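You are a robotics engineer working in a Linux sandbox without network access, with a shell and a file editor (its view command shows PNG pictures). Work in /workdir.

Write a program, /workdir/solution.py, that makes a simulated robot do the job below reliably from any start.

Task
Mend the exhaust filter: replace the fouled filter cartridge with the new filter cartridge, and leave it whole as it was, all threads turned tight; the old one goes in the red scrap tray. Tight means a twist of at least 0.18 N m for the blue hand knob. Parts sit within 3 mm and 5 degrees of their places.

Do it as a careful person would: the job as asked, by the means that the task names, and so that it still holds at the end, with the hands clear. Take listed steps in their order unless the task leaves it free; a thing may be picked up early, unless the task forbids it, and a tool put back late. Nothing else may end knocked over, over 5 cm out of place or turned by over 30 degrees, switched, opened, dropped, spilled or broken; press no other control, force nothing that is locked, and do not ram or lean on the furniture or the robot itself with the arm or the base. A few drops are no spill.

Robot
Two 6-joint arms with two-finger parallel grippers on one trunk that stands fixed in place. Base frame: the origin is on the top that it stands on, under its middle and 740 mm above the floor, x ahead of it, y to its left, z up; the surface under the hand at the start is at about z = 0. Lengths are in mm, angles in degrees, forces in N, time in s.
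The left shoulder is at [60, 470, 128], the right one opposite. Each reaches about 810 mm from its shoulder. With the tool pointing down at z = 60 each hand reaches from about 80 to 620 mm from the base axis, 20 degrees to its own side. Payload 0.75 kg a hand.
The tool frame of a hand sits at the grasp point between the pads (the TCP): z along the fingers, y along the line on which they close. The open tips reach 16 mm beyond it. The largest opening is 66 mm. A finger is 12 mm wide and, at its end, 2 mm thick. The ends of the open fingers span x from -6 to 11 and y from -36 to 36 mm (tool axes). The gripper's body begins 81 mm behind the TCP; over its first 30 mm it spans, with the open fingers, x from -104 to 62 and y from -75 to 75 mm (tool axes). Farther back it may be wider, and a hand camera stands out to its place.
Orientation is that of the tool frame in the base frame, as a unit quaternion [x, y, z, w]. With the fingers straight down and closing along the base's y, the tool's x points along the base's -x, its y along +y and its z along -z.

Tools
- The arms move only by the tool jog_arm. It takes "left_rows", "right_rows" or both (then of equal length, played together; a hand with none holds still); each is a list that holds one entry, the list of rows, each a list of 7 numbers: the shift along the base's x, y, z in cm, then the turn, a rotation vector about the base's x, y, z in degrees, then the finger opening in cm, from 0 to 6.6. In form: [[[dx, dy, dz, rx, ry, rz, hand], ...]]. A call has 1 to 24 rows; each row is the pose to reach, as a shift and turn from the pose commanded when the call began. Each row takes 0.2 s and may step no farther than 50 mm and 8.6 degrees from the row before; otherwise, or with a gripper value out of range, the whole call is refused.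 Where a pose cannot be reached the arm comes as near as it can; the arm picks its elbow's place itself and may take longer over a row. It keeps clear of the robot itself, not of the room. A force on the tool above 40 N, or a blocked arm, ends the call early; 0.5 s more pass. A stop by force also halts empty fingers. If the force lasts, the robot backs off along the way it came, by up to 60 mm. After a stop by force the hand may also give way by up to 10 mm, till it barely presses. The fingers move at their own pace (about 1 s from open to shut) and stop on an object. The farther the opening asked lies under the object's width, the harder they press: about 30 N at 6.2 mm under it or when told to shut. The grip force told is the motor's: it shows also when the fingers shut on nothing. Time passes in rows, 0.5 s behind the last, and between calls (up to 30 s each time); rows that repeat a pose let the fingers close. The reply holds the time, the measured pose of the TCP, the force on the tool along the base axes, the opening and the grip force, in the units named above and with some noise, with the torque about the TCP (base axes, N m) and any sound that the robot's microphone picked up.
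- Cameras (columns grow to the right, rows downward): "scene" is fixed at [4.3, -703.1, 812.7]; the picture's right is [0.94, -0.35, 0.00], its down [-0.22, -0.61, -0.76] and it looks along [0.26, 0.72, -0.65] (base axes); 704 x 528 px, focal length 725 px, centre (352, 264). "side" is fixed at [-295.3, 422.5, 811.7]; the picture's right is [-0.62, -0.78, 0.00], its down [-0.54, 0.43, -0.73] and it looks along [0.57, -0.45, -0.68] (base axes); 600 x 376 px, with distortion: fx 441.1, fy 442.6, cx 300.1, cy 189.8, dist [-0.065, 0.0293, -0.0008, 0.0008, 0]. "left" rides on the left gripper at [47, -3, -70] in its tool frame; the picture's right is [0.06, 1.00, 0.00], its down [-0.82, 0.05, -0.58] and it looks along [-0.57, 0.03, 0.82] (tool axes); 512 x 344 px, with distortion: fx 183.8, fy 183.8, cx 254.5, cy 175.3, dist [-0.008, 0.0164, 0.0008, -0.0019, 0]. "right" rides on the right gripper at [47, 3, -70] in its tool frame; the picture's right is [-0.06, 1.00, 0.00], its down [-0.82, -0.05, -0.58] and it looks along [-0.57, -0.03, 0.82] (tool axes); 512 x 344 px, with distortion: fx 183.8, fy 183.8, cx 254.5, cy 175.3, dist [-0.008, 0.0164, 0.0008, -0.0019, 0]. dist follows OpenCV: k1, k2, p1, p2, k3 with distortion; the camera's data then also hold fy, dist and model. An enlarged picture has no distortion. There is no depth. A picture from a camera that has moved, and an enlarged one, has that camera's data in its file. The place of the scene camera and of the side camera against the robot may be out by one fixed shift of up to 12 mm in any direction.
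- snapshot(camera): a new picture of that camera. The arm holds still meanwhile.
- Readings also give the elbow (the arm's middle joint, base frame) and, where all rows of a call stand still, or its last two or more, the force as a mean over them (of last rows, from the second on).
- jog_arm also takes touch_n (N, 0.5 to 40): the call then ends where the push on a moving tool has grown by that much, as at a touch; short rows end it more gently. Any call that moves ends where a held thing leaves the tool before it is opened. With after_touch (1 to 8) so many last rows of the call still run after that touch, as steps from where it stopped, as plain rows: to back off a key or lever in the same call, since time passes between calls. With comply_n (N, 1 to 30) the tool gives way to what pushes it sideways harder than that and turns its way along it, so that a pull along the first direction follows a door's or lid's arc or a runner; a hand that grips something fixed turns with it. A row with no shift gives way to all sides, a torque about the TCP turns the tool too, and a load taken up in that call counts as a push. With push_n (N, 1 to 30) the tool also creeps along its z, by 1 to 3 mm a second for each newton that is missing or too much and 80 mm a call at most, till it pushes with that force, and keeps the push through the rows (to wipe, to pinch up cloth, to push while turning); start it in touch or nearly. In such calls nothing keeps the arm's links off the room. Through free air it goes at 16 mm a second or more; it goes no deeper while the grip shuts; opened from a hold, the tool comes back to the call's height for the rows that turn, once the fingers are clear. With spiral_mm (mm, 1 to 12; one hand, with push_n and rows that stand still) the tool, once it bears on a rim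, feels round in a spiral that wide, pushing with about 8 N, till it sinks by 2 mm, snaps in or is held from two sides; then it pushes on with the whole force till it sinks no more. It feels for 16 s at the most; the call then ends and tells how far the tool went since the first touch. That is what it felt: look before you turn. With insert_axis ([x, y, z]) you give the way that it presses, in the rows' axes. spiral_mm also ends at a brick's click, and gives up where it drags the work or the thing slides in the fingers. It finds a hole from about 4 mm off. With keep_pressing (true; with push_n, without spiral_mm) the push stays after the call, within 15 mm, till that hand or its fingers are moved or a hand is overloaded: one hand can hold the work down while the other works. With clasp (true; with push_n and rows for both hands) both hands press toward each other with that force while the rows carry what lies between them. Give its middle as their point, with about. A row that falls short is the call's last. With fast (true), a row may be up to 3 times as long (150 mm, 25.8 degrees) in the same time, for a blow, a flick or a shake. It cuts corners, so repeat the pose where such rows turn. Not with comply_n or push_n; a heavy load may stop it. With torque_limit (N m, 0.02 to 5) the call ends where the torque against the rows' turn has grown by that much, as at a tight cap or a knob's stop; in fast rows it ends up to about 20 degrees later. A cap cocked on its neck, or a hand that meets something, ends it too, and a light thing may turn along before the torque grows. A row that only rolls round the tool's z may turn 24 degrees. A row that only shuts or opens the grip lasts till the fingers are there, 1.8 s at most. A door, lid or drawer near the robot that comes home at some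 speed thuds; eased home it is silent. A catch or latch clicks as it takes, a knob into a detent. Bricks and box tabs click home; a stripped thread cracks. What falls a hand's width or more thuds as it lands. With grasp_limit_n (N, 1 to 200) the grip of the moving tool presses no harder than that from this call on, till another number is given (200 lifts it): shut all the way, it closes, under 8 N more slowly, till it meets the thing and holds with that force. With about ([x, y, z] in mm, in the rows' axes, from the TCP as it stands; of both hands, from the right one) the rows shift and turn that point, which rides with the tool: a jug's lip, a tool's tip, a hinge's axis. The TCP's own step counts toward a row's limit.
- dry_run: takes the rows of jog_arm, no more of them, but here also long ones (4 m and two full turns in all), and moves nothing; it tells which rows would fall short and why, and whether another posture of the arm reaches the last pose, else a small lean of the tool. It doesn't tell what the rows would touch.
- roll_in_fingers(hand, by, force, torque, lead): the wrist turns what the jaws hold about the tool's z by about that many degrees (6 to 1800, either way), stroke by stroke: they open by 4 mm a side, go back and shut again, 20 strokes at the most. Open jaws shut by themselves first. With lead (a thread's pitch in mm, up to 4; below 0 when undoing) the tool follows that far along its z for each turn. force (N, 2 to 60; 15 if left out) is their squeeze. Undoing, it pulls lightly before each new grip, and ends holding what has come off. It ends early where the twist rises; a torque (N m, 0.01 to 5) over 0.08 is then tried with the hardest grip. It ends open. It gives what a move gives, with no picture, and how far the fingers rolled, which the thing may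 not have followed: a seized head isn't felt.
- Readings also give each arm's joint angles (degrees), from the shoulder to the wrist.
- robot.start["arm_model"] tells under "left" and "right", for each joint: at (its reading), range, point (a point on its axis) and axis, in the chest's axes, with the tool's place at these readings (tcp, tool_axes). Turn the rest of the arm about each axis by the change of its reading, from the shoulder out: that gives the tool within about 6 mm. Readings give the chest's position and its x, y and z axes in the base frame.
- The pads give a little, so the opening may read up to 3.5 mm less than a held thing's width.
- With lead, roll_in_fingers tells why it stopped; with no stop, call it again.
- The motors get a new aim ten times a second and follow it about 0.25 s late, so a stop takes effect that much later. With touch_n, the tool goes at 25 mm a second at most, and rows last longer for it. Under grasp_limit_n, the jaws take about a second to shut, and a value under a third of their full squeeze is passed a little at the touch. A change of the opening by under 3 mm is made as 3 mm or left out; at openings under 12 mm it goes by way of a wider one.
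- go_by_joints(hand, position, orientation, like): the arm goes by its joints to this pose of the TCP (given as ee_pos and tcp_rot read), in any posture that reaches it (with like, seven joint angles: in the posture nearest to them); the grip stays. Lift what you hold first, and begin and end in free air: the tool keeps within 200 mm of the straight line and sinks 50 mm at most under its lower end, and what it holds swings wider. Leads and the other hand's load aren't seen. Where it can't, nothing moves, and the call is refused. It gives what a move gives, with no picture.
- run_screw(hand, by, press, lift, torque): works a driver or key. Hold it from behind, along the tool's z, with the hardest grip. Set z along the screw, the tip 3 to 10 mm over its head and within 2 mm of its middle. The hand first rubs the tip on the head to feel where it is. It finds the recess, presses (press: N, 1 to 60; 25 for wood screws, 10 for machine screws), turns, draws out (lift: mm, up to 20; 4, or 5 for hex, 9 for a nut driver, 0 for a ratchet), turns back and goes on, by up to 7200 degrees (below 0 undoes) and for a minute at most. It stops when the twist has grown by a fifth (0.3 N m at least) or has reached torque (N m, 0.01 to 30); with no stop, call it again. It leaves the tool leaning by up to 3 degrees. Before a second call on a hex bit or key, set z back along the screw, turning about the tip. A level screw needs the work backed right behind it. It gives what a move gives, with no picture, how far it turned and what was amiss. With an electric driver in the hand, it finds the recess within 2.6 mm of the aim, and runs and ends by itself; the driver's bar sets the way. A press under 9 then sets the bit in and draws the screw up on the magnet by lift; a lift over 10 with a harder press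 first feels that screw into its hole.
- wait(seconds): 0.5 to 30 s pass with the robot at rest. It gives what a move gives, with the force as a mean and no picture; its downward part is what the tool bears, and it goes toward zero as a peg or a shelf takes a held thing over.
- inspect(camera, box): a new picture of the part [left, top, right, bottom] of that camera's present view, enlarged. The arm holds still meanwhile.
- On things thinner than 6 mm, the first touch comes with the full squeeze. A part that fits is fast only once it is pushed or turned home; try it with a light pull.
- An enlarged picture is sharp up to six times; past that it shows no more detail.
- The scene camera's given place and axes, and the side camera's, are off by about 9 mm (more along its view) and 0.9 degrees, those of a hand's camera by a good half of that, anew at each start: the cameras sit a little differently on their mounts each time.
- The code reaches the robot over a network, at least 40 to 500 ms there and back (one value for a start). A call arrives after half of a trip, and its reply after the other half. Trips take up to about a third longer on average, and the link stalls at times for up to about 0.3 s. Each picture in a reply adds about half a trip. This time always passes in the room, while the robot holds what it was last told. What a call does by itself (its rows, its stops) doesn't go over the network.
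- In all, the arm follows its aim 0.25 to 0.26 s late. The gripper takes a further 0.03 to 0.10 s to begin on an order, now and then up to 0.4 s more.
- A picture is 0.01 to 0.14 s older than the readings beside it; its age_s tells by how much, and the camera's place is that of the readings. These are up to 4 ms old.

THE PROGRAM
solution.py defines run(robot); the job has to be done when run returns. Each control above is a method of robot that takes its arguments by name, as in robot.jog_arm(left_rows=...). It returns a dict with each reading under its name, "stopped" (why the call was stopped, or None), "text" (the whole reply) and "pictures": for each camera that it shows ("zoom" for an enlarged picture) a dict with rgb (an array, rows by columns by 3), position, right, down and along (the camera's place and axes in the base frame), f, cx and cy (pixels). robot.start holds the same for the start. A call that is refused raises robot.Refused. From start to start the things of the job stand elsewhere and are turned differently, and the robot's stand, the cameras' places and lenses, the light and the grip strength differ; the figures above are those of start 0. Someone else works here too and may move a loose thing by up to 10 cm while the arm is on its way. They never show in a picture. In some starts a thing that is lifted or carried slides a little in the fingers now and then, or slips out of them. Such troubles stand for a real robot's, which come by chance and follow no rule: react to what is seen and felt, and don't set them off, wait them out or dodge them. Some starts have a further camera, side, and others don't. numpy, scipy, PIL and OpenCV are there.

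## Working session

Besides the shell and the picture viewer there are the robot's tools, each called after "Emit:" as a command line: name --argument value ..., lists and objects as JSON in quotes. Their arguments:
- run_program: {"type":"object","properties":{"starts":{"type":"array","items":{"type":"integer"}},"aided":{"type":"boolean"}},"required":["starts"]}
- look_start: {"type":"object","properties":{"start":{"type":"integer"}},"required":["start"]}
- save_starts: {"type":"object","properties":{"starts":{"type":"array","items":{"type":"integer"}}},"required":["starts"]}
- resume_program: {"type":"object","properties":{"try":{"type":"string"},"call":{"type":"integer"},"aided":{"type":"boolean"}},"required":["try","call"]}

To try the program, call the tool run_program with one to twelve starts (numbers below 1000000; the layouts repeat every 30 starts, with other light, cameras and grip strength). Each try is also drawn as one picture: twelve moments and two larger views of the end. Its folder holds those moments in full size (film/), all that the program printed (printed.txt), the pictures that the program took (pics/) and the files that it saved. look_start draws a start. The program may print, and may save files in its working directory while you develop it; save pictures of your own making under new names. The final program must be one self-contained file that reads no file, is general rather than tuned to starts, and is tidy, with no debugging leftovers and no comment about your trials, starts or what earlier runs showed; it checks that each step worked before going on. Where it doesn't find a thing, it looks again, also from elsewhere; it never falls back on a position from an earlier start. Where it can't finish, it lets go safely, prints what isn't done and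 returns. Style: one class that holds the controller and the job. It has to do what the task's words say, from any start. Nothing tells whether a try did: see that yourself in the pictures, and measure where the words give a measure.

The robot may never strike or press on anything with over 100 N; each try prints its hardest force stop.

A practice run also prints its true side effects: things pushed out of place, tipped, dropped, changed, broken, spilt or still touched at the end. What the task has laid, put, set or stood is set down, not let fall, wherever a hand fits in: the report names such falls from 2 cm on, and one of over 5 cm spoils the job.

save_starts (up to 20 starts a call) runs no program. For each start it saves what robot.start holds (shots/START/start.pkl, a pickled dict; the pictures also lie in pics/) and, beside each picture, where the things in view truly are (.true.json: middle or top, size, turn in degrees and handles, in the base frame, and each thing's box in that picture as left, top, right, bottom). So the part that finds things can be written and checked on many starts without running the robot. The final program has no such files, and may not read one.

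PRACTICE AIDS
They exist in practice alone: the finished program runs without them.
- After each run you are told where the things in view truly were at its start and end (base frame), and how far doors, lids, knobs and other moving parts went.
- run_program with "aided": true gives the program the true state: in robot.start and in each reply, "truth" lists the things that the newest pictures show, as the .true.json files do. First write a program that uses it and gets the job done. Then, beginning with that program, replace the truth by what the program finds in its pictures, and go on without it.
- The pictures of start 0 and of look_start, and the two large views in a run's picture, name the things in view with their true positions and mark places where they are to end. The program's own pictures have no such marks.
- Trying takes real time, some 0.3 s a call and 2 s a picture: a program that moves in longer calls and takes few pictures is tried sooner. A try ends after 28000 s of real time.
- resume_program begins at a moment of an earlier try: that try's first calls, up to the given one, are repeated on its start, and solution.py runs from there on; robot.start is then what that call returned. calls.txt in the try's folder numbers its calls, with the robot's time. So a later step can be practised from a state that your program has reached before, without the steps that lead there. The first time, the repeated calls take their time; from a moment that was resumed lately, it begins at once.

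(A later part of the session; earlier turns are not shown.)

```bash
cd /workdir; cat src/p2_parts.py; sed -n 1,330p src/p4_job.py
```

```text
# ------------------------------------------------------------------ the things of the job

SEAT, RIM, KNOB_SEAT, THREAD_TOP, ROD_TIP, PITCH = 46.0, 52.0, 138.0, 143.7, 147.2, 1.0
TRAY_SIZE, TRAY_FLOOR, TRAY_RIM = np.array([150.0, 120.0]), 4.0, 35.0


def plate_edges(x=33.33, y=61.5, z=4.7):
    """The top edges of the filter's foot plate, but for where the pipes cross them."""
    sides = [line((s * x, 2 - y, z), (s * x, y - 2, z), 60, (s, 0, 0), BRIGHT) for s in (-1, 1)]
    ends = [line((t * 17, s * y, z), (t * (x - 2), s * y, z), 10, (0, s, 0), BRIGHT)
            for s in (-1, 1) for t in (-1, 1)]
    return sides + ends


BASE = shape_of([(56, 3), (ROD_TIP - 0.7, 3), (ROD_TIP, 2.3)], ANY, [*plate_edges(), circle(21.5, SEAT, 60, -RED)])
CUP = shape_of([(5, 30), (SEAT - 1, 30)])
KNOB = shape_of([(0, 9), (12.29, 9), (12.3, 16.63, 2.47), (13.67, 18, 2.47), (23.63, 18, 2.47),
                 (25, 16.63, 2.47)], BLUE, leans=(0, 57, 90, 180))
DOME = shape_of([(0, 24.2), (82.7, 24.2), (87.8, 22.7), (91, 18), (92, 3.8)], ANY,
                [circle(3.8, 92, 40, -BRIGHT), circle(18.1, 91.1, 70, ANY), circle(22.5, 0, 60, ANY)], (0, 90, 180))
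CARTRIDGE = shape_of([(0, 15.8), (0.8, 16.55), (65, 16.35), (65.1, 16.55), (73.3, 16.55), (74, 15.9)], ANY,
                     [circle(3.65, 74, 60, -BRIGHT), circle(16.6, 9, 70, ANY), circle(16.6, 65, 70, ANY)], (0, 90))


def finger_corners(side, opening, margin=0):
    """Corners of the solid that holds one finger with its links, in the tool frame."""
    return [(x, side * (opening / 2 + y), z) for z, back, front, thick in ((17, -7, 11, 4), (-60, -22, 22, 65))
            for x in (back - margin / 2, front + margin / 2) for y in (-margin, thick + margin)]


def hand_points(opening):
    """Points on the fingers, the camera and the body of a gripper, in the tool frame; the tips come first."""
    fingers = [(x * (8 + 0.18 * d) + 2, y * (opening / 2 + 3 + 0.45 * d), 16 - d)
               for d in range(0, 90, 12) for x in (-1, 1) for y in (-1, 1)]
    camera = [(x, y, -66) for x in (35, 72) for y in (-25, 0, 25)]
    body = list(product(np.linspace(-104, 75, 15), np.linspace(-75, 75, 13), (-81, -111)))
    return np.array(fingers + camera + body)


# ------------------------------------------------------------------ maps of the table

CELL = 4.0
TABLE = np.stack(np.meshgrid(np.arange(-140, 680, CELL), np.arange(-600, 600, CELL), 0.0, indexing="ij"), -1)[:, :, 0]


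def distances_from(point):
    return norm(TABLE[..., :2] - point[:2], axis=-1)


def top_view(view, mask, height=0.0, others=()):
    """A mask of the picture laid out over the table's cells, as it would lie at this height."""
    points = TABLE + height * UP
    pixels = project(view, points).astype(np.float32)
    cells = cv2.remap(mask.astype(np.uint8), pixels, None, cv2.INTER_NEAREST) > 0
    cells[cells] = visible(view, points[cells], others)
    return cells


def tray_in(views):
    """The pose of the red patch that is most like the scrap tray in size, and how unlike it is."""
    best = Record(pose=None, unlike=1.0)
    for view in views:
        red = top_view(view, tint(cv2.GaussianBlur(view.rgb, (0, 0), 1), RED) > 0.8, 25)
        labels, count = ndimage.label(ndimage.binary_closing(red, iterations=4))
        for label in range(1, count + 1):
            centre, sides, yaw = cv2.minAreaRect(TABLE[labels == label][:, :2].astype(np.float32))
            unlike = norm(np.sort(sides)[::-1] / TRAY_SIZE - 1)
            if unlike < best.unlike:
                best = Record(pose=upright([*centre, 0], yaw + 90 * (sides[0] < sides[1])), unlike=unlike)
    return best


def beyond(pose, size, points):
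    """How far the points lie outside the rectangle of this size round the pose; negative inside."""
    return np.max(np.abs(put(inv(pose), points)[..., :2]) - np.divide(size, 2), axis=-1)


def is_brown(view, pose):
    """Whether the cartridge at this pose has the colour of a fouled one."""
    points = put(pose, np.vstack([circle(10, z, 12, ANY)[:, :3] for z in (55, 65, 74)]))
    return np.median(tint(sample(view, project(view, points)), BROWN)) > 0.38


def wrong_end(view, pose):
    """Whether the cartridge at this pose shows the wide bore of its foot at its top, or no such bore at its foot."""
    eye = put(inv(pose), view.pose[:3, 3])
    z = CARTRIDGE.length * (eye[2] > CARTRIDGE.middle[2])
    rings = put(pose, np.array([circle(radius, z, 24, ANY)[:, :3] for radius in (5.2, 6.2, 10, 12.5)]))
    if unit(eye - z * UP)[2] * (1 if z else -1) < 0.35 or not visible(view, rings).all():
        return False
    inner, outer = np.percentile(sample(view, project(view, rings)).mean(-1).reshape(2, -1), 30, axis=1)
    return (inner < 0.7 * outer) == (z > 0)


def right_way_round(view, shape, seen, spread, others):
    """The fit, turned end for end if the picture speaks for that."""
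    flipped = fit(view, shape, seen.pose @ frame(shape.length * UP, turn([180, 0, 0])), spread, others)
    wrong = wrong_end(view, seen.pose) if shape is CARTRIDGE else flipped.support > seen.support + 0.05
    return flipped if wrong else seen


def guesses(views, shape, lean, spot, reach, others):
    """Places within reach of the spot over which the shape may be resting at this lean, likeliest first."""
    step = 14 if lean else 9
    tiles = TABLE[::step, ::step][distances_from(spot)[::step, ::step] < reach]
    found = []
    for view in views:
        poses = [pose for tile in tiles[visible(view, tiles + 25 * UP)]
                 for pose in rests(shape, tile, lean, range(0, 180, 12))]
        found += search(view, shape, poses, 0.6 * step * CELL, others)[:30] if poses else []
    places = []
    for guess in sorted(found, key=lambda guess: -guess.score):
        place = put(guess.pose, shape.middle) * (1, 1, 0)
        if all(norm(place - other) > 25 for other in places):
            places.append(place)
    return places


def bare_pixels(view):
    """The pixels that show plain table, and those that show the black of the robot."""
    logs = np.log(cv2.GaussianBlur(view.rgb, (0, 0), 1.3) + 12)
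    light = logs.mean(-1, keepdims=True)
    layers = np.dstack([light, 3 * (logs - light)])
    slope = norm(np.dstack([cv2.Sobel(layers, cv2.CV_32F, *d) / 8 for d in ((1, 0), (0, 1))]), axis=-1)
    clear = view.clear > 0
    smooth = clear & (slope < max(0.016, 2.8 * np.percentile(slope[clear], 30)))
    usual = np.median(layers[smooth], axis=0)
    black = ndimage.binary_opening(layers[..., 0] < usual[0] - 0.75, iterations=3)
    labels, _ = ndimage.label(ndimage.binary_opening(smooth & ~black, iterations=2, border_value=1))
    wide = np.bincount(labels.ravel()) > 0.035 * clear.sum()
    grey = norm(layers[..., 1:] - usual[1:], axis=-1) < 0.3
    return (labels > 0) & wide[labels] & grey, ndimage.binary_dilation(black, iterations=4)


def clutter_heights(taken):
    """Heights to allow for over the cells that something unknown covers; wide things may be tall."""
    wide = ndimage.distance_transform_edt(taken) * CELL > 14
    whole = ndimage.distance_transform_edt(~wide) * CELL < 14 + 30
    depth = ndimage.distance_transform_edt(whole) * CELL - 30
    return np.where(depth > 0, np.minimum(2.2 * depth + 20, 275), 0)


def clearance_field(heights):
    """For each cell and each level above it, the distance to the nearest thing."""
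    return ndimage.distance_transform_edt(np.arange(0, 340, 8.0) >= heights[..., None], sampling=(CELL, CELL, 8))


def clearance(field, points):
    index = (points - TABLE[0, 0]) / (CELL, CELL, 8)
    return ndimage.map_coordinates(field, index.T, order=1, mode="nearest").min()


# ------------------------------------------------------------------ the job

PLAY = np.array([0.1, 0.68, 0.42, 0.18, 0.18, 0.15])    # how far each joint's aim leads before it moves
OFFSET_SPREAD = np.array([1.5, 1.5, 1.5, 2.0, 2.0, 2.0])
MOUNT_SPREAD = np.array([3.5, 3.5, 3.5, 0.6, 0.6, 0.6])
OPEN, STROKE = 66.0, 320.0
TRAVEL_HEIGHT, HIGH = 210.0, 305.0    # of the tool: over the filter, and over everything on the table
TWIST_NEEDED, TWIST_AIM = 0.18, 0.36    # N m
SURE = 0.72    # merit of a fit that needs no rival
SHIFTS = [0 * UP] * 2 + [turn(angle * UP)[:, 0] * size    # aims to try, in turn, for a part that goes onto the rod
                         for size in (1.2, 2.4) for angle in (0, 120, 240, 180, 300, 60)]


class FilterJob:
    """Steers both arms by their hand cameras and changes the cartridge."""

    def __init__(self, robot):
        self.robot = robot
        self.arms = [self.make_arm("left", 1), self.make_arm("right", -1)]
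        self.knob = self.make_part("knob", KNOB, seat=KNOB_SEAT, hold=22, balance=18.5, width=34)
        self.dome = self.make_part("dome", DOME, seat=SEAT, hold=64, balance=60, width=47)
        self.old = self.make_part("fouled cartridge", CARTRIDGE, seat=SEAT, hold=60, balance=55, width=32)
        self.new = self.make_part("new cartridge", CARTRIDGE, seat=SEAT, hold=60, balance=55, width=32)
        self.parts = [self.knob, self.dome, self.old, self.new]
        self.base = self.tray = None
        self.tight = False
        self.sightings = []
        self.bare = np.zeros(TABLE.shape[:2], bool)
        self.clutter = np.zeros(TABLE.shape[:2])
        self.clutter_field = clearance_field(self.clutter + 1)

    def make_arm(self, name, side):
        start = self.robot.start
        model = start["arm_model"][name]
        points = np.array([*(model["point"][i] for i in (1, 3, 5)), model["tcp"]])
        return Record(name=name, side=side, shoulder=points[0] + start["chest position"],
                      links=norm(np.diff(points, axis=0), axis=1), offsets=np.zeros(6), sag=np.zeros(6),
                      opening=OPEN, held=None)

    @staticmethod
    def make_part(name, shape, seat, hold, balance, width):
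        """seat is the height of the part's place. The fingers take it at hold above its foot if it stands,
        else at balance; width is their opening round it, and gape the opening with which they come to it."""
        return Record(name=name, shape=shape, seat=seat, hold=hold, balance=balance, width=width,
                      gape=min(width + 20, OPEN), pose=None, tried=[])

    # -------------------------------------------------------------- moving

    def wake(self):
        """Learns where the arms stand and where their cameras are said to sit."""
        self.read(self.robot.wait(seconds=0.5))
        for arm in self.arms:
            arm.command = arm_pose(arm, arm.q)
            arm.lens = view_of(self.robot.snapshot(camera=arm.name)["pictures"][arm.name])
            arm.mount = arm.nominal_mount = inv(arm.command) @ arm.lens.pose

    def read(self, reply):
        for arm in self.arms:
            R = Rotation.from_quat(reply[arm.name + "_tcp_rot"]).as_matrix()
            arm.q = arm_joints(arm, frame(reply[arm.name + "_ee_pos"], R))
            arm.width = reply[arm.name + "_gripper_width"]
            arm.force = np.array(reply[arm.name + "_force"])
            arm.twist = -R[:, 2] @ reply[arm.name + "_wrist_torque"]

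    @staticmethod
    def tool(arm):
        """Where the tool truly is."""
        return arm_pose(arm, arm.q + arm.offsets)

    def send(self, arm, moves, end, **options):
        """Runs rows of (shift, turn) that end at this pose; False if the call was stopped on the way."""
        rows = [[*shift / 10, *rotvec, arm.opening / 10] for shift, rotvec in moves]
        reply = self.robot.jog_arm(**{arm.name + "_rows": [np.round(rows, 4).tolist()]}, **options)
        self.read(reply)
        stopped = reply["stopped"] or ""
        short = f"{arm.name} hand out of reach" in reply["text"]
        arm.command = arm_pose(arm, arm.q) if stopped else arm_pose(arm, arm.q + arm.sag) if short else end
        if arm.held and "left the tool" in stopped:
            raise LookupError(f"the {arm.held.name} has slipped")
        return not stopped and not short

    def jog(self, arm, aims):
        """Sends the motors through these poses, with more between any that lie too far apart."""
        poses = []
        for last, aim in zip([arm.command, *aims], aims):
            way = change_to(last, aim)
            count = int(max(norm(way[:3]) / 48, norm(way[3:]) / 8.4)) + 1
            poses += [nudged(last, way * (i + 1) / count) for i in range(count)]
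        for chunk in np.array_split(poses, -(-len(poses) // 24)):
            back = inv(arm.command[:3, :3])
            moves = [((T - arm.command)[:3, 3], turn_of(T[:3, :3] @ back)) for T in chunk]
            if not self.send(arm, moves, chunk[-1]):
                return False
        return True

    def roll(self, arm, angle, pace=22, **options):
        """Turns the last joint alone, by up to pace degrees a row."""
        angles = np.linspace(0, angle, int(np.ceil(abs(angle) / pace)) + 1)[1:]
        moves = [(np.zeros(3), a * arm.command[:3, 2]) for a in angles]
        return self.send(arm, moves, arm.command @ upright((0, 0, 0), angle), **options)

    def set_fingers(self, arm, opening):
        arm.opening = opening
        self.jog(arm, [arm.command] * 2)

    def follow(self, arm, path, free=True):
        """Takes the tool through these poses, each joint's aim leading by its play.

        What the aims still lead by at the end of a move through free air is put down to sag.
        """
        slack = np.clip((arm_joints(arm, arm.command) - arm.q - arm.sag) / PLAY, -1, 1)
        q, aims = arm.q, []
        for goal in [arm_joints(arm, T) - arm.offsets for T in path]:
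            slack = np.clip(slack + (goal - q) / 0.06, -1, 1)
            aims.append(arm_pose(arm, goal + arm.sag + slack * PLAY))
            q = goal
        done = self.jog(arm, aims)
        if done and free:
            lead = arm_joints(arm, arm.command) - arm.q
            arm.sag = np.clip(np.clip(arm.sag, lead - PLAY, lead + PLAY), -1.5, 1.5)
        return done

    def slide(self, arm, goal, pace=14, free=True):
        """Moves the tool straight to the goal, by up to pace mm a row."""
        begin = self.tool(arm)
        way = change_to(begin, goal)
        shares = eased(max(norm(way[:3]) / pace, norm(way[3:]) / 5))
        return self.follow(arm, [nudged(begin, share * way) for share in shares], free)

    def settle(self, arm, goal, point=(0, 0, 0), across=1.0, along=2.5, tries=6):
        """Moves to the goal and corrects till this point of the tool frame is near enough, or the tool is held up."""
        self.slide(arm, goal)
        for _ in range(tries):
            miss = change_to(goal, self.tool(arm), point)
            if norm(miss[:2]) < across and abs(miss[2]) < along and norm(miss[3:5]) < max(0.7, across / 2):
                return True
            if miss[2] > 12:
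                break
            short = arm_joints(arm, goal) - arm.offsets - arm.q
            begun = arm.q
            self.slide(arm, goal)
            stuck = (np.abs(arm.q - begun) < 0.4 * np.abs(short)) & (np.abs(short) > 0.12)
            arm.sag = arm.sag + 0.6 * stuck * np.clip(short, -0.5, 0.5)
        return False

    def press(self, arm, goal, depth, pace=4):
        """Aims this far below the goal (above it, if negative); by how much the tool falls short."""
        aim = raised(goal, -depth)
        self.slide(arm, aim, pace, free=False)
        return abs(self.tool(arm)[2, 3] - aim[2, 3])

    def ease(self, arm):
        """Takes the strain off the arm where it stands."""
        self.jog(arm, [arm_pose(arm, arm.q + arm.sag)] * 2)

    def travel(self, arm, goal):
        """Moves up, over everything on the table, and down to the goal."""
        self.rest(self.arms[arm is self.arms[0]])
        self.swing(arm, goal)

    def swing(self, arm, goal):
        for least in (self.safe_height(arm), HIGH):
            height = next((z for z in np.arange(least, HIGH, 24) if self.clears(self.arc(arm, goal, z))), HIGH)
            if self.tool(arm)[2, 3] < height - 12:
                self.slide(arm, raised(self.tool(arm), height - self.tool(arm)[2, 3]), 20)
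            if self.follow(arm, self.arc(arm, goal, height)):
                if goal[2, 3] < height:
                    self.slide(arm, goal, 20)
                return
        raise RuntimeError(f"the {arm.name} arm's way is blocked")

    def arc(self, arm, goal, height):
        """The way that the joints take the tool to over the goal, no lower than the height."""
        begin, end = (raised(T, max(0, height - spare - T[2, 3])) for T, spare in ((self.tool(arm), 12), (goal, 0)))
        first, last = arm_joints(arm, begin), arm_joints(arm, end)
        samples = [arm_pose(arm, q) for q in np.linspace(first, last, 9)]
        steps = np.array([change_to(a, b) for a, b in zip(samples, samples[1:])])
        length = 8 * max(norm(steps[:, :3], axis=1).max() / 30, norm(steps[:, 3:], axis=1).max() / 6.5)
        path = [(arm_pose(arm, first + s * (last - first)), begin[2, 3] + s * (end[2, 3] - begin[2, 3]))
                for s in eased(length)]
        return [raised(T, max(0, z - T[2, 3])) for T, z in path]

    def clears(self, path):
        points = np.vstack([hand_points(OPEN), [0, 0, 65]])
        return all(clearance(self.clutter_field, put(T, points)) > 8 for T in path)

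    @staticmethod
    def safe_height(arm):
        return max(TRAVEL_HEIGHT, ROD_TIP + 16 + arm.held.hold) if arm.held else TRAVEL_HEIGHT

    def rest(self, arm):
        home = pointing([230, 400 * arm.side, HIGH])
        if norm(self.tool(arm)[:3, 3] - home[:3, 3]) > 50:
            self.swing(arm, home)

    # -------------------------------------------------------------- looking

    def look(self, arm, points=None):
        """A picture from the arm's camera, enlarged round these points if any are given."""
        if points is None:
            view = view_of(self.robot.snapshot(camera=arm.name)["pictures"][arm.name])
        else:
            arm.lens.pose = self.tool(arm) @ arm.mount
            pixels, size = project(arm.lens, points), arm.lens.size
            box = size * np.clip(np.max(np.ptp(pixels, axis=0) / size), 1 / 5, 1)
            corner = np.clip((pixels.min(0) + pixels.max(0) - box) / 2, 0, size - box)
            reply = self.robot.inspect(camera=arm.name, box=np.rint([*corner, *corner + box]).astype(int).tolist())
            view = view_of(reply["pictures"]["zoom"])
        view.arm, view.q = arm, arm_joints(arm, view.pose @ inv(arm.nominal_mount))
        arm.q = view.q
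        view.pose = self.camera_of(view)
        if not arm.held:
            for side in (-1, 1):
                blank(view, put(self.tool(arm), finger_corners(side, arm.width, 6)))
        return view

    @staticmethod
    def camera_of(view):
        return arm_pose(view.arm, view.q + view.arm.offsets) @ view.arm.mount

    def pose_of(self, part):
        holder = next((arm for arm in self.arms if arm.held is part), None)
        return self.tool(holder) @ holder.grip if holder else part.pose

    def hiders(self, subject):
        """The (shape, pose) pairs that may stand between a camera and the subject."""
        known = [(part.shape, self.pose_of(part)) for part in self.parts
                 if part is not subject and part.pose is not None]
        return known + [(CUP, self.base)] if self.base is not None else known

    def sight(self, arm, part, span=10):
        """Looks at a part where it is thought to be; its fitted pose, or None if it isn't there."""
        prior, others = self.pose_of(part), self.hiders(part)
        if self.on_rod(prior) and part is not self.knob:
            others.append((BASE, self.base))
        view = self.look(arm, surround(part.shape, prior, span + 3))
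        steady = arm.held is not part and lean_of(prior) < 10
        spread = (4, 4, 3, 1, 1, 20) if steady else (3, 3, 4, 3, 3, 20)
        choices = [[raised(prior, rise) for rise in (-4, 0, 4)]]
        if arm.held is part:
            choices.append([self.tool(arm) @ frame([0, 0, slide], turn([0, swing, 0])) @ arm.grip
                            for slide in (-14, -7, 0, 7, 14) for swing in (-24, -16, -8, 0, 8, 16, 24)])
        for priors in choices:
            seen = match(view, part.shape, turned(part.shape, priors), span, spread, others)
            if part is not arm.held and part is not self.old and not self.on_rod(prior):
                seen = right_way_round(view, part.shape, seen, spread, others)
            if seen.support * min(1, 0.5 + seen.shown) > 0.5:
                return seen.pose
        return None

    def sight_loose(self, arm, part, spot):
        """Looks closely at a spot of the table for the part, resting in any way; the merit and pose of the best fit."""
        shape = part.shape
        view = self.look(arm, surround(shape, upright(spot), 12 + shape.length / 2))
        best, pose = 0.0, None
        for lean, first in [(lean, first) for lean in shape.leans for first in ((0, 180) if lean % 180 else (0,))]:
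            priors = turned(shape, rests(shape, spot, lean, np.arange(first, first + 180, 600 / shape.length)))
            span, sway = (14 + shape.length / 4, 6) if lean % 180 else (16, 1)
            seen = match(view, shape, priors, span, (4, 4, 3, sway, sway, 20), self.hiders(part))
            merit = seen.support * min(1, seen.shown / 0.8) - abs(lowest(shape, seen.pose) - 1) / 50
            alike = shape is not CARTRIDGE or is_brown(view, seen.pose) == (part is self.old)
            if merit > best and alike and self.has_room(put(seen.pose, shape.middle) * (1, 1, 0)):
                best, pose = merit, seen.pose
            if lean == 0 and best > SURE:
                break
        return best, pose

    def sight_around(self, arm, part, spot):
        """Looks over the table round the spot; the part's pose if it is there, else None."""
        self.travel(arm, self.watch_pose(arm, spot))
        view = self.look(arm)
        best, pose = 0.5, None
        for lean in (0,) if part is self.knob else (0, 90):
            places = guesses([view], part.shape, lean, spot, 170, self.hiders(part))
            for place in [place for place in places if self.has_room(place)][:2]:
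                merit, seen = self.sight_loose(arm, part, place)
                if merit > best:
                    best, pose = merit, seen
                if best > SURE:
                    return pose
        return pose

    # -------------------------------------------------------------- getting to know the place

    def survey(self):
        views = []
        for y in (190, 110, 270):
            for arm in self.arms:
                for x in (320, 200, 80):
                    self.travel(arm, pointing([x, y * arm.side, 320]))
                    views.append(self.look(arm))
            if self.find_filter(views):
                break
        else:
            raise RuntimeError("the filter was not found")
        for view in views:
            view.pose = self.camera_of(view)
        self.find_tray(views)
        self.locate(self.new, views)
        self.map_table(views)

    def knob_places(self, views):
        """Where blue spots of the knob's size would lie if they were the filter's knob, likeliest first."""
        spots = []
        for view in views:
            blue = (tint(cv2.GaussianBlur(view.rgb, (0, 0), 0.8), BLUE) > 0.55).astype(np.uint8)
            _, _, stats, centres = cv2.connectedComponentsWithStats(blue)
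            for area, centre in zip(stats[1:, cv2.CC_STAT_AREA], centres[1:]):
                place = point_at(view, centre, KNOB_SEAT + 18)
                size = area / (np.pi * (17 * scale_at(view, place)) ** 2)
                if 0.5 < size < 2 and 80 < place[0] < 450 and abs(place[1]) < 350:
                    spots.append(place * (1, 1, 0))
        places = []
        while spots:
            near = max((norm(np.array(spots) - spot, axis=1) < 35 for spot in spots), key=np.sum)
            places.append(np.mean(np.array(spots)[near], axis=0))
            spots = list(np.array(spots)[~near])
        return places

    def nearest_arm(self, point):
        return min(self.arms, key=lambda arm: norm(point - arm.shoulder))

    @staticmethod
    def watch_pose(arm, point, height=HIGH, roll=None):
        """A pose at this height that points the tool at the point.

        The camera looks along the base's x unless the last joint is given a roll.
        """
```

```bash
cd /workdir; sed -n 330,660p src/p4_job.py
```

```text
        """
        heading = np.degrees(np.arctan2(*(point - arm.shoulder)[1::-1]))
        for tilt in range(0, 60, 5):
            pose = pointing(point, heading, tilt) @ frame([0, 0, (point[2] - height) / np.cos(np.radians(tilt))])
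            if reach_margin(arm, pose) > 5:
                break
        return pose @ upright((0, 0, 0), heading if roll is None else roll * arm.side)

    def find_filter(self, views):
        """Finds the filter and, from its look in many pictures, how the arms' readings are out."""
        def sighted(arm, height, roll):
            self.travel(arm, self.watch_pose(arm, put(self.base, 70 * UP), height, roll))
            corners = [surround(BASE, self.base, 25 if self.sightings else 35), surround(KNOB, self.knob.pose, 15)]
            return self.sight_filter(self.look(arm, np.vstack(corners)))

        for place in self.knob_places(views)[:3]:
            self.place_filter(upright(place))
            near = self.nearest_arm(place)
            if any(sighted(near, HIGH, roll) for roll in (0, 90)):
                for arm in (near, self.arms[near is self.arms[0]]):
                    for roll in (-60, 50, 160):
                        sighted(arm, 240, roll)
                for view in views:
                    self.sight_filter(view)
                return True
        return False

    def place_filter(self, base):
        self.base = base
        for part in (self.knob, self.dome, self.old):
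            part.pose = raised(base, part.seat)

    def sight_filter(self, view):
        """Fits the shut filter's knob and plate in the view and takes them into the calibration."""
        view.pose = self.camera_of(view)
        knobs = turned(KNOB, [raised(self.knob.pose, rise) for rise in (-12, 0, 12)])
        knob = match(view, KNOB, knobs, 30, (8, 8, 8, 3, 3, 20))
        if knob.support < 0.5:
            return False
        shift = frame(put(knob.pose, KNOB.middle) - put(self.knob.pose, KNOB.middle))
        yaws = range(-6, 7, 3) if self.sightings else range(-90, 90, 5)
        plates = [shift @ self.base @ upright((0, 0, 0), yaw) for yaw in yaws]
        others = [(shape, shift @ pose) for shape, pose in self.hiders(None)]
        plate = match(view, BASE, plates, 16, (8, 8, 8, 3, 3, 4), others)
        if plate.support < 0.6:
            return False
        if not self.sightings:
            self.base = upright(self.base[:3, 3], yaw_of(plate.pose))
        for seen, shape, seat, radius, loose in ((knob, KNOB, KNOB_SEAT, 17, 1e4), (plate, BASE, 0, 60, 0.02)):
            ray = put(seen.pose, shape.middle) - view.pose[:3, 3]
            depth = 0.4 * ray / scale_at(view, put(seen.pose, shape.middle)) / radius
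            doubt = inv(seen.weight + 1e-4 * np.eye(6)) + np.diag([0.09, 0.09, 0.09, loose, loose, loose])
            doubt[:3, :3] += np.outer(depth, depth)
            self.sightings.append(Record(view=view, pose=inv(view.pose) @ seen.pose, seat=seat, pivot=shape.middle,
                                         whiten=np.linalg.cholesky(inv(doubt)).T))
        self.calibrate()
        return True

    def calibrate(self):
        """Solves for the joints' offsets, the cameras' mounts and the filter's place."""
        spread = np.tile(np.r_[OFFSET_SPREAD, MOUNT_SPREAD], 2)

        def misses(x):
            for arm, own in zip(self.arms, x[3:].reshape(2, 12)):
                arm.offsets, arm.mount = own[:6], nudged(arm.nominal_mount, own[6:])
            self.place_filter(upright([*x[:2], 0], x[2]))
            rows = [s.whiten @ change_to(self.camera_of(s.view) @ s.pose, raised(self.base, s.seat), s.pivot)
                    for s in self.sightings]
            return np.concatenate([*(row / (1 + row @ row / 16) ** 0.25 for row in rows), x[3:] / spread])

        guess = [self.base[:2, 3], [yaw_of(self.base)]]
        for arm in self.arms:
            guess += [arm.offsets, change_to(arm.nominal_mount, arm.mount)]
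        misses(least_squares(misses, np.concatenate(guess), method="lm", max_nfev=400).x)

    def map_table(self, views):
        """Works out which cells of the table are bare, and what height to allow for over the others."""
        bare, taken = np.zeros((2, *TABLE.shape[:2]))
        for view in views:
            plain, black = bare_pixels(view)
            bare += top_view(view, plain)
            taken += top_view(view, ~plain & ~black, others=self.hiders(None))
        self.bare = ndimage.binary_closing(bare > 2 * taken, iterations=2)
        known = (distances_from(self.base[:3, 3]) < 75) | (distances_from(self.new.pose[:3, 3]) < 50) | \
            (beyond(self.tray, TRAY_SIZE, TABLE) < 30) | (distances_from(np.zeros(3)) < 80)
        self.clutter = clutter_heights(~self.bare & ~known & ((taken > 0) | (TABLE[..., 0] > 300)))
        self.clutter_field = clearance_field(np.maximum(self.clutter, 1))

    def find_tray(self, views=()):
        """Finds the scrap tray in the views or, failing that, by looking from several sides."""
        seen = tray_in(views)
        for shift in ((0, -120), (0, -120), (-90, -60), (90, -120), (0, 60), (-90, 60), (90, 60), (0, -350)):
            if seen.unlike < 0.22:
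                break
            near = next(T for T in (seen.pose, self.tray, frame([250, 250, 0])) if T is not None)[:3, 3]
            arm = self.nearest_arm(near)
            self.travel(arm, self.watch_pose(arm, near + (*shift, 0)))
            seen = tray_in([self.look(arm)])
        if seen.unlike > 0.35:
            raise RuntimeError("the scrap tray was not found")
        self.tray = seen.pose

    def has_room(self, spot):
        """Whether a part could be at this spot without being inside the mast, the filter or another thing."""
        taken = [put(part.pose, part.shape.middle) for part in self.parts if part.pose is not None]
        return beyond(self.base, (40, 110), spot) > 10 and norm(spot) > 45 and \
            clearance(self.clutter_field, spot[None] + 60 * UP) > 0 and all(norm((spot - t)[:2]) > 25 for t in taken)

    def find_on_rod(self, part):
        arm = self.nearest_arm(self.base[:3, 3])
        self.travel(arm, self.watch_pose(arm, put(self.base, 70 * UP), 240))
        for rise in (2, 14, 27):
            part.pose = raised(self.seat_of(part), rise)
            part.pose = self.sight(arm, part, span=6)
            if part.pose is not None and self.on_rod(part.pose):
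                return True
        part.pose = None
        return False

    def locate(self, part, views=()):
        """Finds a part: on the rod, where it last was or the views suggest, or by looking all over the table."""
        last = self.base[:3, 3] if part.pose is None else put(part.pose, part.shape.middle) * (1, 1, 0)
        if part.pose is not None and norm(last - self.base[:3, 3]) < 60 and self.find_on_rod(part):
            return
        part.pose = None
        likely = guesses(views, part.shape, 0, np.array([200, 0, 0]), 380, self.hiders(part))
        likely = [spot for spot in likely if self.has_room(spot)][:2] or [last]
        spots = [np.array([x, y, 0]) for x in (20, 170, 320) for y in (-380, -230, -80, 70, 220, 370)]
        for spot in likely + sorted(spots, key=lambda spot: norm(spot - likely[0])):
            part.pose = self.sight_around(self.nearest_arm(spot), part, spot)
            if part.pose is not None:
                return
        raise RuntimeError(f"the {part.name} was not found")

    # -------------------------------------------------------------- planning

    def obstacles(self, but):
        """The clearance field of everything but this part."""
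        heights = self.clutter.copy()
        mast, rod = distances_from(np.zeros(3)), distances_from(self.base[:3, 3])
        columns = [*((distances_from(arm.shoulder) < 100, 330) for arm in self.arms),
                   (mast < 47, 50), (mast < 36, 110), (beyond(frame([-60, 0, 0]), (150, 44), TABLE) < 0, 330),
                   (np.abs(beyond(self.tray, TRAY_SIZE, TABLE) + 2) < 5, TRAY_RIM),
                   (beyond(self.base, (28, 123), TABLE) < 0, 42), (rod < 30, RIM), (rod < 8, ROD_TIP)]
        for part in self.parts:
            if part is not but and part.pose is not None:
                corners = surround(part.shape, part.pose, 0)
                middle = put(part.pose, part.shape.middle)
                columns.append((distances_from(middle) < norm((corners - middle)[:, :2], axis=1).max(),
                                corners[:, 2].max()))
        for cells, height in columns:
            heights[cells] = np.maximum(heights[cells], height)
        return clearance_field(heights)

    def on_rod(self, pose):
        return norm((pose - self.base)[:2, 3]) < 8 and pose[2, 3] > SEAT - 10

    def floor_at(self, point):
        """The height of what a thing at this point rests on."""
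        return TRAY_FLOOR * (beyond(self.tray, TRAY_SIZE, point) < 0 or beyond(self.base, (67, 123), point) < 0)

    def hold_pose(self, part, pose, way):
        """The tool pose that holds the part, resting at the pose, in this way, with the fingertips off the table.

        For a part that lies, the way's yaw counts from its heading, and its sway is a turn about its axis.
        """
        point = put(pose, way.along * UP)
        R = pointing(point, way.yaw + lies(pose) * heading_of(pose), way.tilt)[:3, :3]
        tool = frame(point, turn(way.sway * pose[:3, 2]) @ R)
        sunk = max(0, self.floor_at(point) + 3 - put(tool, hand_points(part.gape)[:4])[:, 2].min())
        back = UP - tool[:3, 2]
        return frame(back / back[2] * sunk) @ tool

    def tool_cost(self, arm, part, tool, field, shut=False):
        """How awkward it is to bring the hand down to this pose; infinite if it can't be done."""
        points = put(tool, hand_points(0 if shut else part.gape))
        top = max(TRAVEL_HEIGHT, ROD_TIP + 16 + part.hold) - tool[2, 3]
        reach = min(reach_margin(arm, tool), reach_margin(arm, raised(tool, top)))
        room = np.inf if field is None else min(clearance(field, points), clearance(field, wrist_line(arm, tool)) - 50)
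        if reach < 0 or room < 3 or points[:4, 2].min() < -3 or points[12:, 2].min() < 6:
            return np.inf
        facing = np.degrees(np.arctan2(tool[1, 1], -tool[0, 1])) - 90
        return max(0, 12 - reach) + max(0, 30 - room) + 6 * max(0, 10 - room) + abs(wrap(facing)) / 25

    def retaking_cost(self, part, pose, field):
        """How awkward it will be to take the part up from this pose: from over its top if it lies, else plumb."""
        angles = ((0, -36), (180, 36)) if lies(pose) else ((0, 0), (120, 0), (-120, 0))
        ways = [Record(along=part.balance, yaw=yaw, tilt=tilt, sway=0) for yaw, tilt in angles]
        return min(80, *(self.tool_cost(arm, part, self.hold_pose(part, pose, way), field)
                         for arm in self.arms for way in ways))

    def best_pose(self, arm, part, grip, place, field):
        """The cost and the pose of the held part at the place, spun to suit the arm best."""
        if not self.on_rod(place):
            poses = [spun(place, yaw) for yaw in range(0, 360, 15)]
            costs = [self.tool_cost(arm, part, pose @ inv(grip), field) for pose in poses]
            if lies(place) and field is not None:
                costs = np.add(costs, [self.retaking_cost(part, pose, field) for pose in poses])
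        elif part is self.knob:
            poses = [upright(place[:3, 3], yaw_of(self.knob_tool(arm, place, -STROKE / 2) @ grip))]
            askew = lean_of(grip) < 173 or norm(put(grip, part.hold * UP)[:2]) > 4.5
            costs = [np.inf if askew else self.tool_cost(arm, part, poses[0] @ inv(grip), None)]
        else:
            poses = [spun(place, yaw) for yaw in range(0, 360, 15)]
            costs = [self.tool_cost(arm, part, pose @ inv(grip), None) + 30 * (part is self.dome and i > 0)
                     for i, pose in enumerate(poses)]
        return min(costs), poses[int(np.argmin(costs))]

    def onward_cost(self, arm, part, grip, place, field):
        """How awkward it will be to bring the part, held this way, to the place; a stop on the way counts much."""
        cost = self.best_pose(arm, part, grip, place, field)[0] if place is not None and stands(part.pose) else np.inf
        for lean in part.shape.leans:
            if cost == np.inf:
                aside = laid(part.shape, grip, np.array([250, 200 * arm.side, 0]), lean)
                cost = self.best_pose(arm, part, grip, aside, None)[0] + tilt_cost(lean_of(aside @ inv(grip)) - 180)
                cost += 3 * lean + 100 * (place is not None)
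        return cost

    def ways(self, part):
        """The ways to take a resting part, in groups that differ by their yaw alone."""
        alongs, sways, tilts, yaws = [part.balance], [0], range(-48, 49, 6), range(-180, 180, 15)
        if stands(part.pose):
            alongs, tilts = [part.hold], range(0, 41, 8)
        elif lies(part.pose):
            sways, yaws = np.array([0, -0.4, 0.4]) * part.width, (0, 180)
            if part is not self.knob:
                alongs += [part.shape.length - part.balance, 12, part.shape.length - 16]
        return [[Record(arm=arm, along=along, sway=sway, tilt=tilt, yaw=yaw,
                        cost=abs(along - alongs[0]) + 2 * abs(sway) + tilt_cost(tilt)) for yaw in yaws]
                for along, sway, tilt, arm in product(alongs, sways, tilts, self.arms)]

    def plan_pick(self, part, place):
        """The way to take the part, so that it can go on to the place; None if there is no way."""
        field = self.obstacles(part)
        near = None if self.on_rod(part.pose) else field
        plans = []
        for group in self.ways(part):
            tools = [self.hold_pose(part, part.pose, way) for way in group]
            costs = [self.tool_cost(way.arm, part, tool, near) + way.cost +
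                     sum(max(0, 50 - 2 * norm(change_to(tool, failed))) for failed in part.tried)
                     for way, tool in zip(group, tools)]
            plans += [(costs[i], group[i], tools[i]) for i in np.argsort(costs)[:4]]
        least, best = np.inf, None
        for cost, way, tool in sorted(plans, key=lambda plan: plan[0]):
            if cost < least:
                cost += self.onward_cost(way.arm, part, inv(tool) @ part.pose, place, field)
                least, best = (cost, way) if cost < least else (least, best)
        return best

    def plan_shove(self, part):
        """The arm and the tool's path for a push with shut fingers that brings the part into the open."""
        field, corners = self.obstacles(part), surround(part.shape, part.pose, 0)
        middle = put(part.pose, part.shape.middle)
        least, best = np.inf, None
        for heading, length in product(range(0, 360, 15), (30, 60, 100)):
            ahead = turn(heading * UP)[:, 0]
            behind = middle + ahead * (np.min((corners - middle) @ ahead) - 18)
            behind[2] = self.floor_at(behind) + 22
            rooms = [clearance(field, corners + share * length * ahead) for share in (0, 0.5, 1)]
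            if rooms[2] < rooms[0] + 3 or rooms[1] < rooms[0] - 3:
                continue
            for arm, yaw, tilt in product(self.arms, range(0, 360, 30), (0, 15, 30, 45)):
                path = [pointing(behind + d * ahead, yaw, tilt) for d in np.linspace(0, 14 + length, 4)]
                cost = max(self.tool_cost(arm, part, tool, field, shut=True) for tool in path) + \
                    tilt_cost(tilt) + length / 3 - 2 * min(rooms[2], 35)
                least, best = (cost, (arm, path)) if cost < least else (least, best)
        if best is None:
            raise RuntimeError(f"no hand can take the {part.name} where it is")
        return best

    def free_place(self, arm, part):
        """A pose on bare table, as upright as may be, at which the held part can be left and taken up again."""
        field = self.obstacles(part)
        room = np.minimum(ndimage.distance_transform_edt(self.bare) * CELL, field[..., 0])
        taker = self.nearest_arm(self.place_of(part)[:3, 3])
        shortcomings = [4 * (100 - room), 130 - TABLE[..., 0], distances_from(arm.shoulder) - 420,
                        6 * (distances_from(taker.shoulder) - 495)]
        for lean in part.shape.leans:
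            cost = distances_from(self.base[:3, 3]) + np.maximum(0, shortcomings).sum(0)
            cost[room < 45] = np.inf
            places = []
            while len(places) < 30 and np.isfinite(cost.min()):
                spot = TABLE[np.unravel_index(np.argmin(cost), cost.shape)]
                awkward, pose = self.best_pose(arm, part, arm.grip, laid(part.shape, arm.grip, spot, lean), field)
                if not lean and lean_of(pose @ inv(arm.grip)) < 173:
                    awkward += self.retaking_cost(part, pose, field) / 2
                places.append((awkward + cost.min() / 15 if awkward < 60 + lean else np.inf, pose))
                cost[distances_from(spot) < 30] = np.inf
                if awkward < 15:
                    break
            least, pose = min(places, key=lambda place: place[0], default=(np.inf, None))
            if least < np.inf:
                return pose
        raise RuntimeError(f"there is no room to set the {part.name} down")

    # -------------------------------------------------------------- handling

    def pick(self, part, place):
        """Takes the part in a way that suits the place it will go to, and lifts it; gives the arm."""
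        way = self.plan_pick(part, place) if len(part.tried) < 6 or self.on_rod(part.pose) else None
        if way is None:
            self.shove(part)
            raise LookupError(f"the {part.name} had to be pushed")
        arm, tool, axis = way.arm, self.hold_pose(part, part.pose, way), part.pose[:3, 2]
        part.tried.append(tool)
        above = surround(part.shape, part.pose, 0)[:, 2].max() - tool[2, 3] + 20
        arm.opening = part.gape
        self.travel(arm, raised(tool, above + 40))
        for rise in (above + 6, 0):
            self.take_in(arm, part)
            if axis @ part.pose[:3, 2] < 0:
                return self.pick(part, place)
            goal = raised(self.hold_pose(part, part.pose, way), rise)
            self.settle(arm, goal, across=1.5, tries=3)
            if norm((self.tool(arm) - goal)[:3, 3]) > 7:
                raise LookupError(f"the way to the {part.name} is blocked")
        self.grasp(arm, part)
        part.tried.clear()
        self.lift(arm)
        return arm

    def shove(self, part):
        """Slowly pushes a fallen part away from what it lies against."""
        arm, (first, *_, last) = self.plan_shove(part)
        arm.opening = 0
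        self.travel(arm, raised(first, 60))
        self.settle(arm, raised(first, 50), across=1.5, tries=3)
        self.slide(arm, first, 7)
        self.slide(arm, last, 4, free=False)
        self.slide(arm, raised(last, 70))
        part.pose = frame((last - first)[:3, 3]) @ part.pose
```

```bash
cd /workdir; sed -n 660,970p src/p4_job.py; cat src/p5_run.py
```

```text
        part.pose = frame((last - first)[:3, 3]) @ part.pose
        part.tried.clear()

    def take_in(self, arm, part):
        """Checks that a resting part is where it is thought to be, and notes just where."""
        seen = self.sight(arm, part)
        if seen is None or not self.on_rod(seen) and abs(lowest(part.shape, seen) - self.floor_at(seen[:3, 3])) > 8:
            raise LookupError(f"the {part.name} is not where it was")
        part.pose = upright(seen[:3, 3], yaw_of(part.pose)) if stands(seen) else seen

    def grasp(self, arm, part):
        self.set_fingers(arm, 0)
        if abs(arm.width - part.width) > 5:
            self.set_fingers(arm, part.gape)
            raise LookupError(f"the {part.name} is not between the fingers")
        arm.held, arm.grip = part, inv(self.tool(arm)) @ part.pose

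    def lift(self, arm):
        tool = self.tool(arm)
        self.slide(arm, raised(tool, self.safe_height(arm) - tool[2, 3]), 9, free=False)
        self.check_grip(arm)

    def check_grip(self, arm):
        """Sees how the held part sits in the fingers."""
        part = arm.held
        if arm.width < part.width - 8:
            raise LookupError(f"the {part.name} has slipped")
        seen = self.sight(arm, part, span=7)
        if seen is not None:
            arm.grip = inv(self.tool(arm)) @ seen @ upright((0, 0, 0), -yaw_of(inv(self.pose_of(part)) @ seen))

    def release(self, arm):
        """Lets go of the held part and draws the hand back over it."""
        part = arm.held
        self.ease(arm)
        part.pose, arm.held = self.pose_of(part), None
        self.set_fingers(arm, part.gape)
        top = surround(part.shape, part.pose, 0)[:, 2].max()
        self.slide(arm, raised(self.tool(arm), top + 55 - self.tool(arm)[2, 3]))

    def set_down(self, arm, place):
        """Puts the held part at the place and lets go once it rests there; False if something is in the way."""
        part = arm.held
        self.travel(arm, raised(place, 50) @ inv(arm.grip))
        self.check_grip(arm)
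        tool = place @ inv(arm.grip)
        self.settle(arm, raised(tool, 45), across=4, along=4, tries=2)
        free = arm.force[2]
        if self.press(arm, tool, -10, pace=7) > 10 or arm.force[2] > free + 14:
            self.lift(arm)
            return False
        free = arm.force[2]
        for depth in (2, 6, 10):
            if self.press(arm, tool, depth) > 4 or arm.force[2] > free + 11:
                break
        self.release(arm)
        part.pose = frame([*part.pose[:2, 3], place[2, 3]], place[:3, :3])
        self.take_in(arm, part)
        return True

    def set_aside(self, arm):
        for _ in range(4):
            place = self.free_place(arm, arm.held)
            if self.set_down(arm, place):
                return
            self.bare &= distances_from(place[:3, 3]) > 50
        raise RuntimeError(f"the {arm.held.name} could not be set down")

    def scrap(self, arm):
        """Stands the held part in the scrap tray, in its middle if that is free."""
        part = arm.held
        for x in (0, 0, 30, -30):
            self.find_tray()
            place = self.tray @ frame([x, 0, TRAY_FLOOR])
            if self.set_down(arm, self.best_pose(arm, part, arm.grip, place, self.obstacles(part))[1]):
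                return self.find_tray()
        raise RuntimeError(f"the {part.name} could not be set down in the tray")

    def in_tray(self, part):
        middle = put(part.pose, part.shape.middle)
        return beyond(self.tray, TRAY_SIZE, middle) < -10 and lowest(part.shape, part.pose) < 14

    def seated(self, part):
        pose = self.pose_of(part)
        return self.on_rod(pose) and pose[2, 3] < part.seat + 4

    def seat_of(self, part):
        return raised(self.base, part.seat)

    def place_of(self, part):
        return raised(self.tray, TRAY_FLOOR) if part is self.old else self.seat_of(part)

    def sight_base(self, arm):
        """How the filter's base lies as this arm sees it from where it is now."""
        view = self.look(arm, surround(BASE, self.base, 10))
        seen = match(view, BASE, [self.base], 6, (2, 2, 2, 0.5, 0.5, 1), self.hiders(None))
        return seen.pose if seen.support > 0.5 else self.base

    def line_up(self, arm):
        """Holds the part just over the rod; gives the pose at which it would be seated."""
        part = arm.held
        seat = self.best_pose(arm, part, arm.grip, self.seat_of(part), None)[1]
        over = raised(seat, ROD_TIP + 12 - part.seat) @ inv(arm.grip)
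        aside = max((frame(over[:3, 1] * step) @ over for step in (-45, 45)), key=lambda T: reach_margin(arm, T))
        self.travel(arm, aside)
        seat = self.sight_base(arm) @ inv(self.base) @ seat
        self.slide(arm, over)
        self.check_grip(arm)
        self.settle(arm, raised(seat, ROD_TIP + 7 - part.seat) @ inv(arm.grip), arm.grip[:3, 3], 1.0, 3)
        return seat

    def thread(self, arm):
        """Lowers the held cartridge or dome over the rod onto its seat."""
        part = arm.held
        seat = self.line_up(arm)
        length = part.shape.length
        before = raised(seat, ROD_TIP - length + 13 - part.seat)
        self.slide(arm, before @ inv(arm.grip), 6, free=False)
        for shift in SHIFTS:
            self.check_grip(arm)
            self.settle(arm, frame(shift) @ before @ inv(arm.grip), put(arm.grip, length * UP), 0.7, 3)
            self.press(arm, frame(shift) @ seat @ inv(arm.grip), 0.01 if part is self.dome else -16)
            if self.pose_of(part)[2, 3] < ROD_TIP - length - 3:
                self.press(arm, seat @ inv(arm.grip), 5)
                self.check_grip(arm)
                if self.seated(part):
                    self.release(arm)
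                    return self.take_in(arm, part)
            self.slide(arm, before @ inv(arm.grip), 6, free=False)
        raise RuntimeError(f"the {part.name} would not go onto the rod")

    # -------------------------------------------------------------- the knob

    def knob_tool(self, arm, pose, roll):
        """The tool pose that holds the knob at its pose, at this angle of the last joint."""
        q = arm_joints(arm, pointing(put(pose, self.knob.hold * UP)))
        return arm_pose(arm, [*q[:5], roll])

    def comes_off(self, arm):
        """Pulls lightly at the held knob; True if it is seen to rise with the hand."""
        tool = self.tool(arm)
        for pull in (8, 13, 18):
            self.press(arm, tool, -pull)
            rise = self.tool(arm)[2, 3] - tool[2, 3]
            if rise > 5 or arm.force[2] < -13:
                break
        if rise > 2:
            self.check_grip(arm)
            if self.pose_of(self.knob)[2, 3] > THREAD_TOP + 1.8:
                return True
        self.ease(arm)
        return False

    def take_knob(self, arm, roll):
        """Takes a fresh hold of the knob on the rod, with the last joint at this angle."""
        arm.opening = self.knob.gape
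        if arm.held:
            arm.held = None
            self.set_fingers(arm, self.knob.gape)
            self.roll(arm, roll - arm.q[5] - arm.offsets[5])
        else:
            self.travel(arm, raised(self.knob_tool(arm, self.knob.pose, roll), 40))
        self.settle(arm, self.knob_tool(arm, self.knob.pose, roll), across=1.2, along=2, tries=4)
        self.grasp(arm, self.knob)

    def turn_knob(self, arm, angle, pace=22, **options):
        """Turns the held knob clockwise by this angle and keeps count of its height."""
        begun = arm.q[5]
        done = self.roll(arm, angle, pace, **options)
        self.knob.pose = raised(self.knob.pose, (begun - arm.q[5]) * PITCH / 360)
        return done

    def unscrew(self):
        """Turns the knob off the rod and lifts it; gives the arm."""
        arm = self.nearest_arm(self.base[:3, 3])
        for _ in range(16):
            self.take_knob(arm, STROKE / 2)
            self.turn_knob(arm, -STROKE)
            if self.knob.pose[2, 3] > KNOB_SEAT + 3 and self.comes_off(arm):
                self.lift(arm)
                return arm
        raise RuntimeError("the knob would not come off")

    def start_thread(self, arm):
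        """Sets the held knob on the rod and turns it till the thread holds it."""
        for shift in SHIFTS:
            seat = frame(shift) @ self.line_up(arm)
            tool = raised(seat, THREAD_TOP - KNOB_SEAT) @ inv(arm.grip)
            self.settle(arm, raised(tool, 8), arm.grip[:3, 3], 0.7, 2)
            self.press(arm, tool, 5)
            self.roll(arm, STROKE, 15)
            self.ease(arm)
            if not self.comes_off(arm):
                self.knob.pose = raised(self.base, THREAD_TOP - PITCH * STROKE / 360)
                return
        raise RuntimeError("the knob's thread would not take")

    def screw(self, arm):
        """Starts the held knob on the rod, runs it down and tightens it."""
        self.start_thread(arm)
        while self.knob.pose[2, 3] > KNOB_SEAT + 1.8 * PITCH:
            self.take_knob(arm, -STROKE / 2)
            self.turn_knob(arm, STROKE)
        self.tighten(arm)

    def run_down(self, arm, running):
        """Turns the held knob slowly for one stroke and notes the twists; True once it bears on the dome."""
        while arm.q[5] < 100:
            if not self.turn_knob(arm, 60, 4, torque_limit=0.12) or running and arm.twist > np.median(running) + 0.15:
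                return True
            running.append(arm.twist)
        return False

    def tighten(self, arm):
        """Turns the knob on the rod till the twist, less what it took running free, is well over the need."""
        running = []
        for _ in range(12):
            self.take_knob(arm, -STROKE / 2)
            if self.knob.pose[2, 3] > KNOB_SEAT + 4:
                self.press(arm, self.tool(arm), 4)
            if not self.run_down(arm, running):
                continue
            free, twist = np.median(running or [0.1]), 0.0
            for _ in range(16):
                if twist < TWIST_AIM and arm.q[5] < 165:
                    self.turn_knob(arm, 3, 3)
                    twist = max(twist, arm.twist - free)
            if twist > TWIST_NEEDED + 0.08:
                self.release(arm)
                self.take_in(arm, self.knob)
                self.tight = True
                return
        raise RuntimeError("the knob would not come tight")

    # -------------------------------------------------------------- the job

    def recover(self, part):
        """After a slip or a miss: frees the hands and finds the part again."""
        for arm in self.arms:
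            if arm.held:
                part.pose, arm.held = self.pose_of(part), None
                self.set_fingers(arm, part.gape)
            arm.opening = OPEN
        self.locate(part)

    def carry(self, part, finish):
        """Takes the part and has finish put it in its place; if the hold doesn't suit that, it is set aside."""
        place = self.place_of(part)
        arm = self.pick(part, place)
        if stands(part.pose) and self.best_pose(arm, part, arm.grip, place, None)[0] < np.inf:
            finish(arm)
        else:
            self.set_aside(arm)

    def persist(self, part, step, done):
        """Repeats a step with this part till it is done, finding the part again whenever it is lost."""
        for _ in range(20):
            try:
                step()
            except LookupError:
                self.recover(part)
            if done(part):
                return
        raise RuntimeError(f"the {part.name} could not be brought to its place")

    def refit_knob(self):
        if self.on_rod(self.knob.pose):
            self.tighten(self.nearest_arm(self.base[:3, 3]))
        else:
            self.carry(self.knob, self.screw)

    def steps(self):
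        """The job in its order: what to do, with which part, how, and how to tell that it is done."""
        knob, dome, old, new = self.parts

        def off(part):
            return not self.on_rod(part.pose)

        return [
            ("take the knob off", knob, lambda: self.set_aside(self.unscrew()), off),
            ("take the dome off", dome, lambda: self.set_aside(self.pick(dome, None)), off),
            ("put the fouled cartridge in the tray", old, lambda: self.carry(old, self.scrap), self.in_tray),
            ("fit the new cartridge", new, lambda: self.carry(new, self.thread), self.seated),
            ("fit the dome", dome, lambda: self.carry(dome, self.thread), self.seated),
            ("screw the knob tight", knob, self.refit_knob, lambda _: self.tight)]

    def withdraw(self):
        """Sets down whatever a hand still holds and takes both hands clear."""
        for arm in self.arms:
            with suppress(LookupError, RuntimeError, self.robot.Refused):
                if arm.held is self.knob and self.on_rod(self.knob.pose) and self.pose_of(self.knob)[2, 3] < ROD_TIP:
                    self.release(arm)
                elif arm.held:
                    self.set_aside(arm)
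            with suppress(LookupError, RuntimeError, self.robot.Refused):
                self.rest(arm)

    def work(self):
        todo = self.steps()
        self.wake()
        try:
            self.survey()
            while todo:
                self.persist(*todo[0][1:])
                del todo[0]
            print("The cartridge is changed and the knob is tight.")
        except (RuntimeError, self.robot.Refused) as trouble:
            print(f"Stopped because {trouble}. Not done: {', '.join(step[0] for step in todo)}.")
        self.withdraw()


def run(robot):
    FilterJob(robot).work()
```

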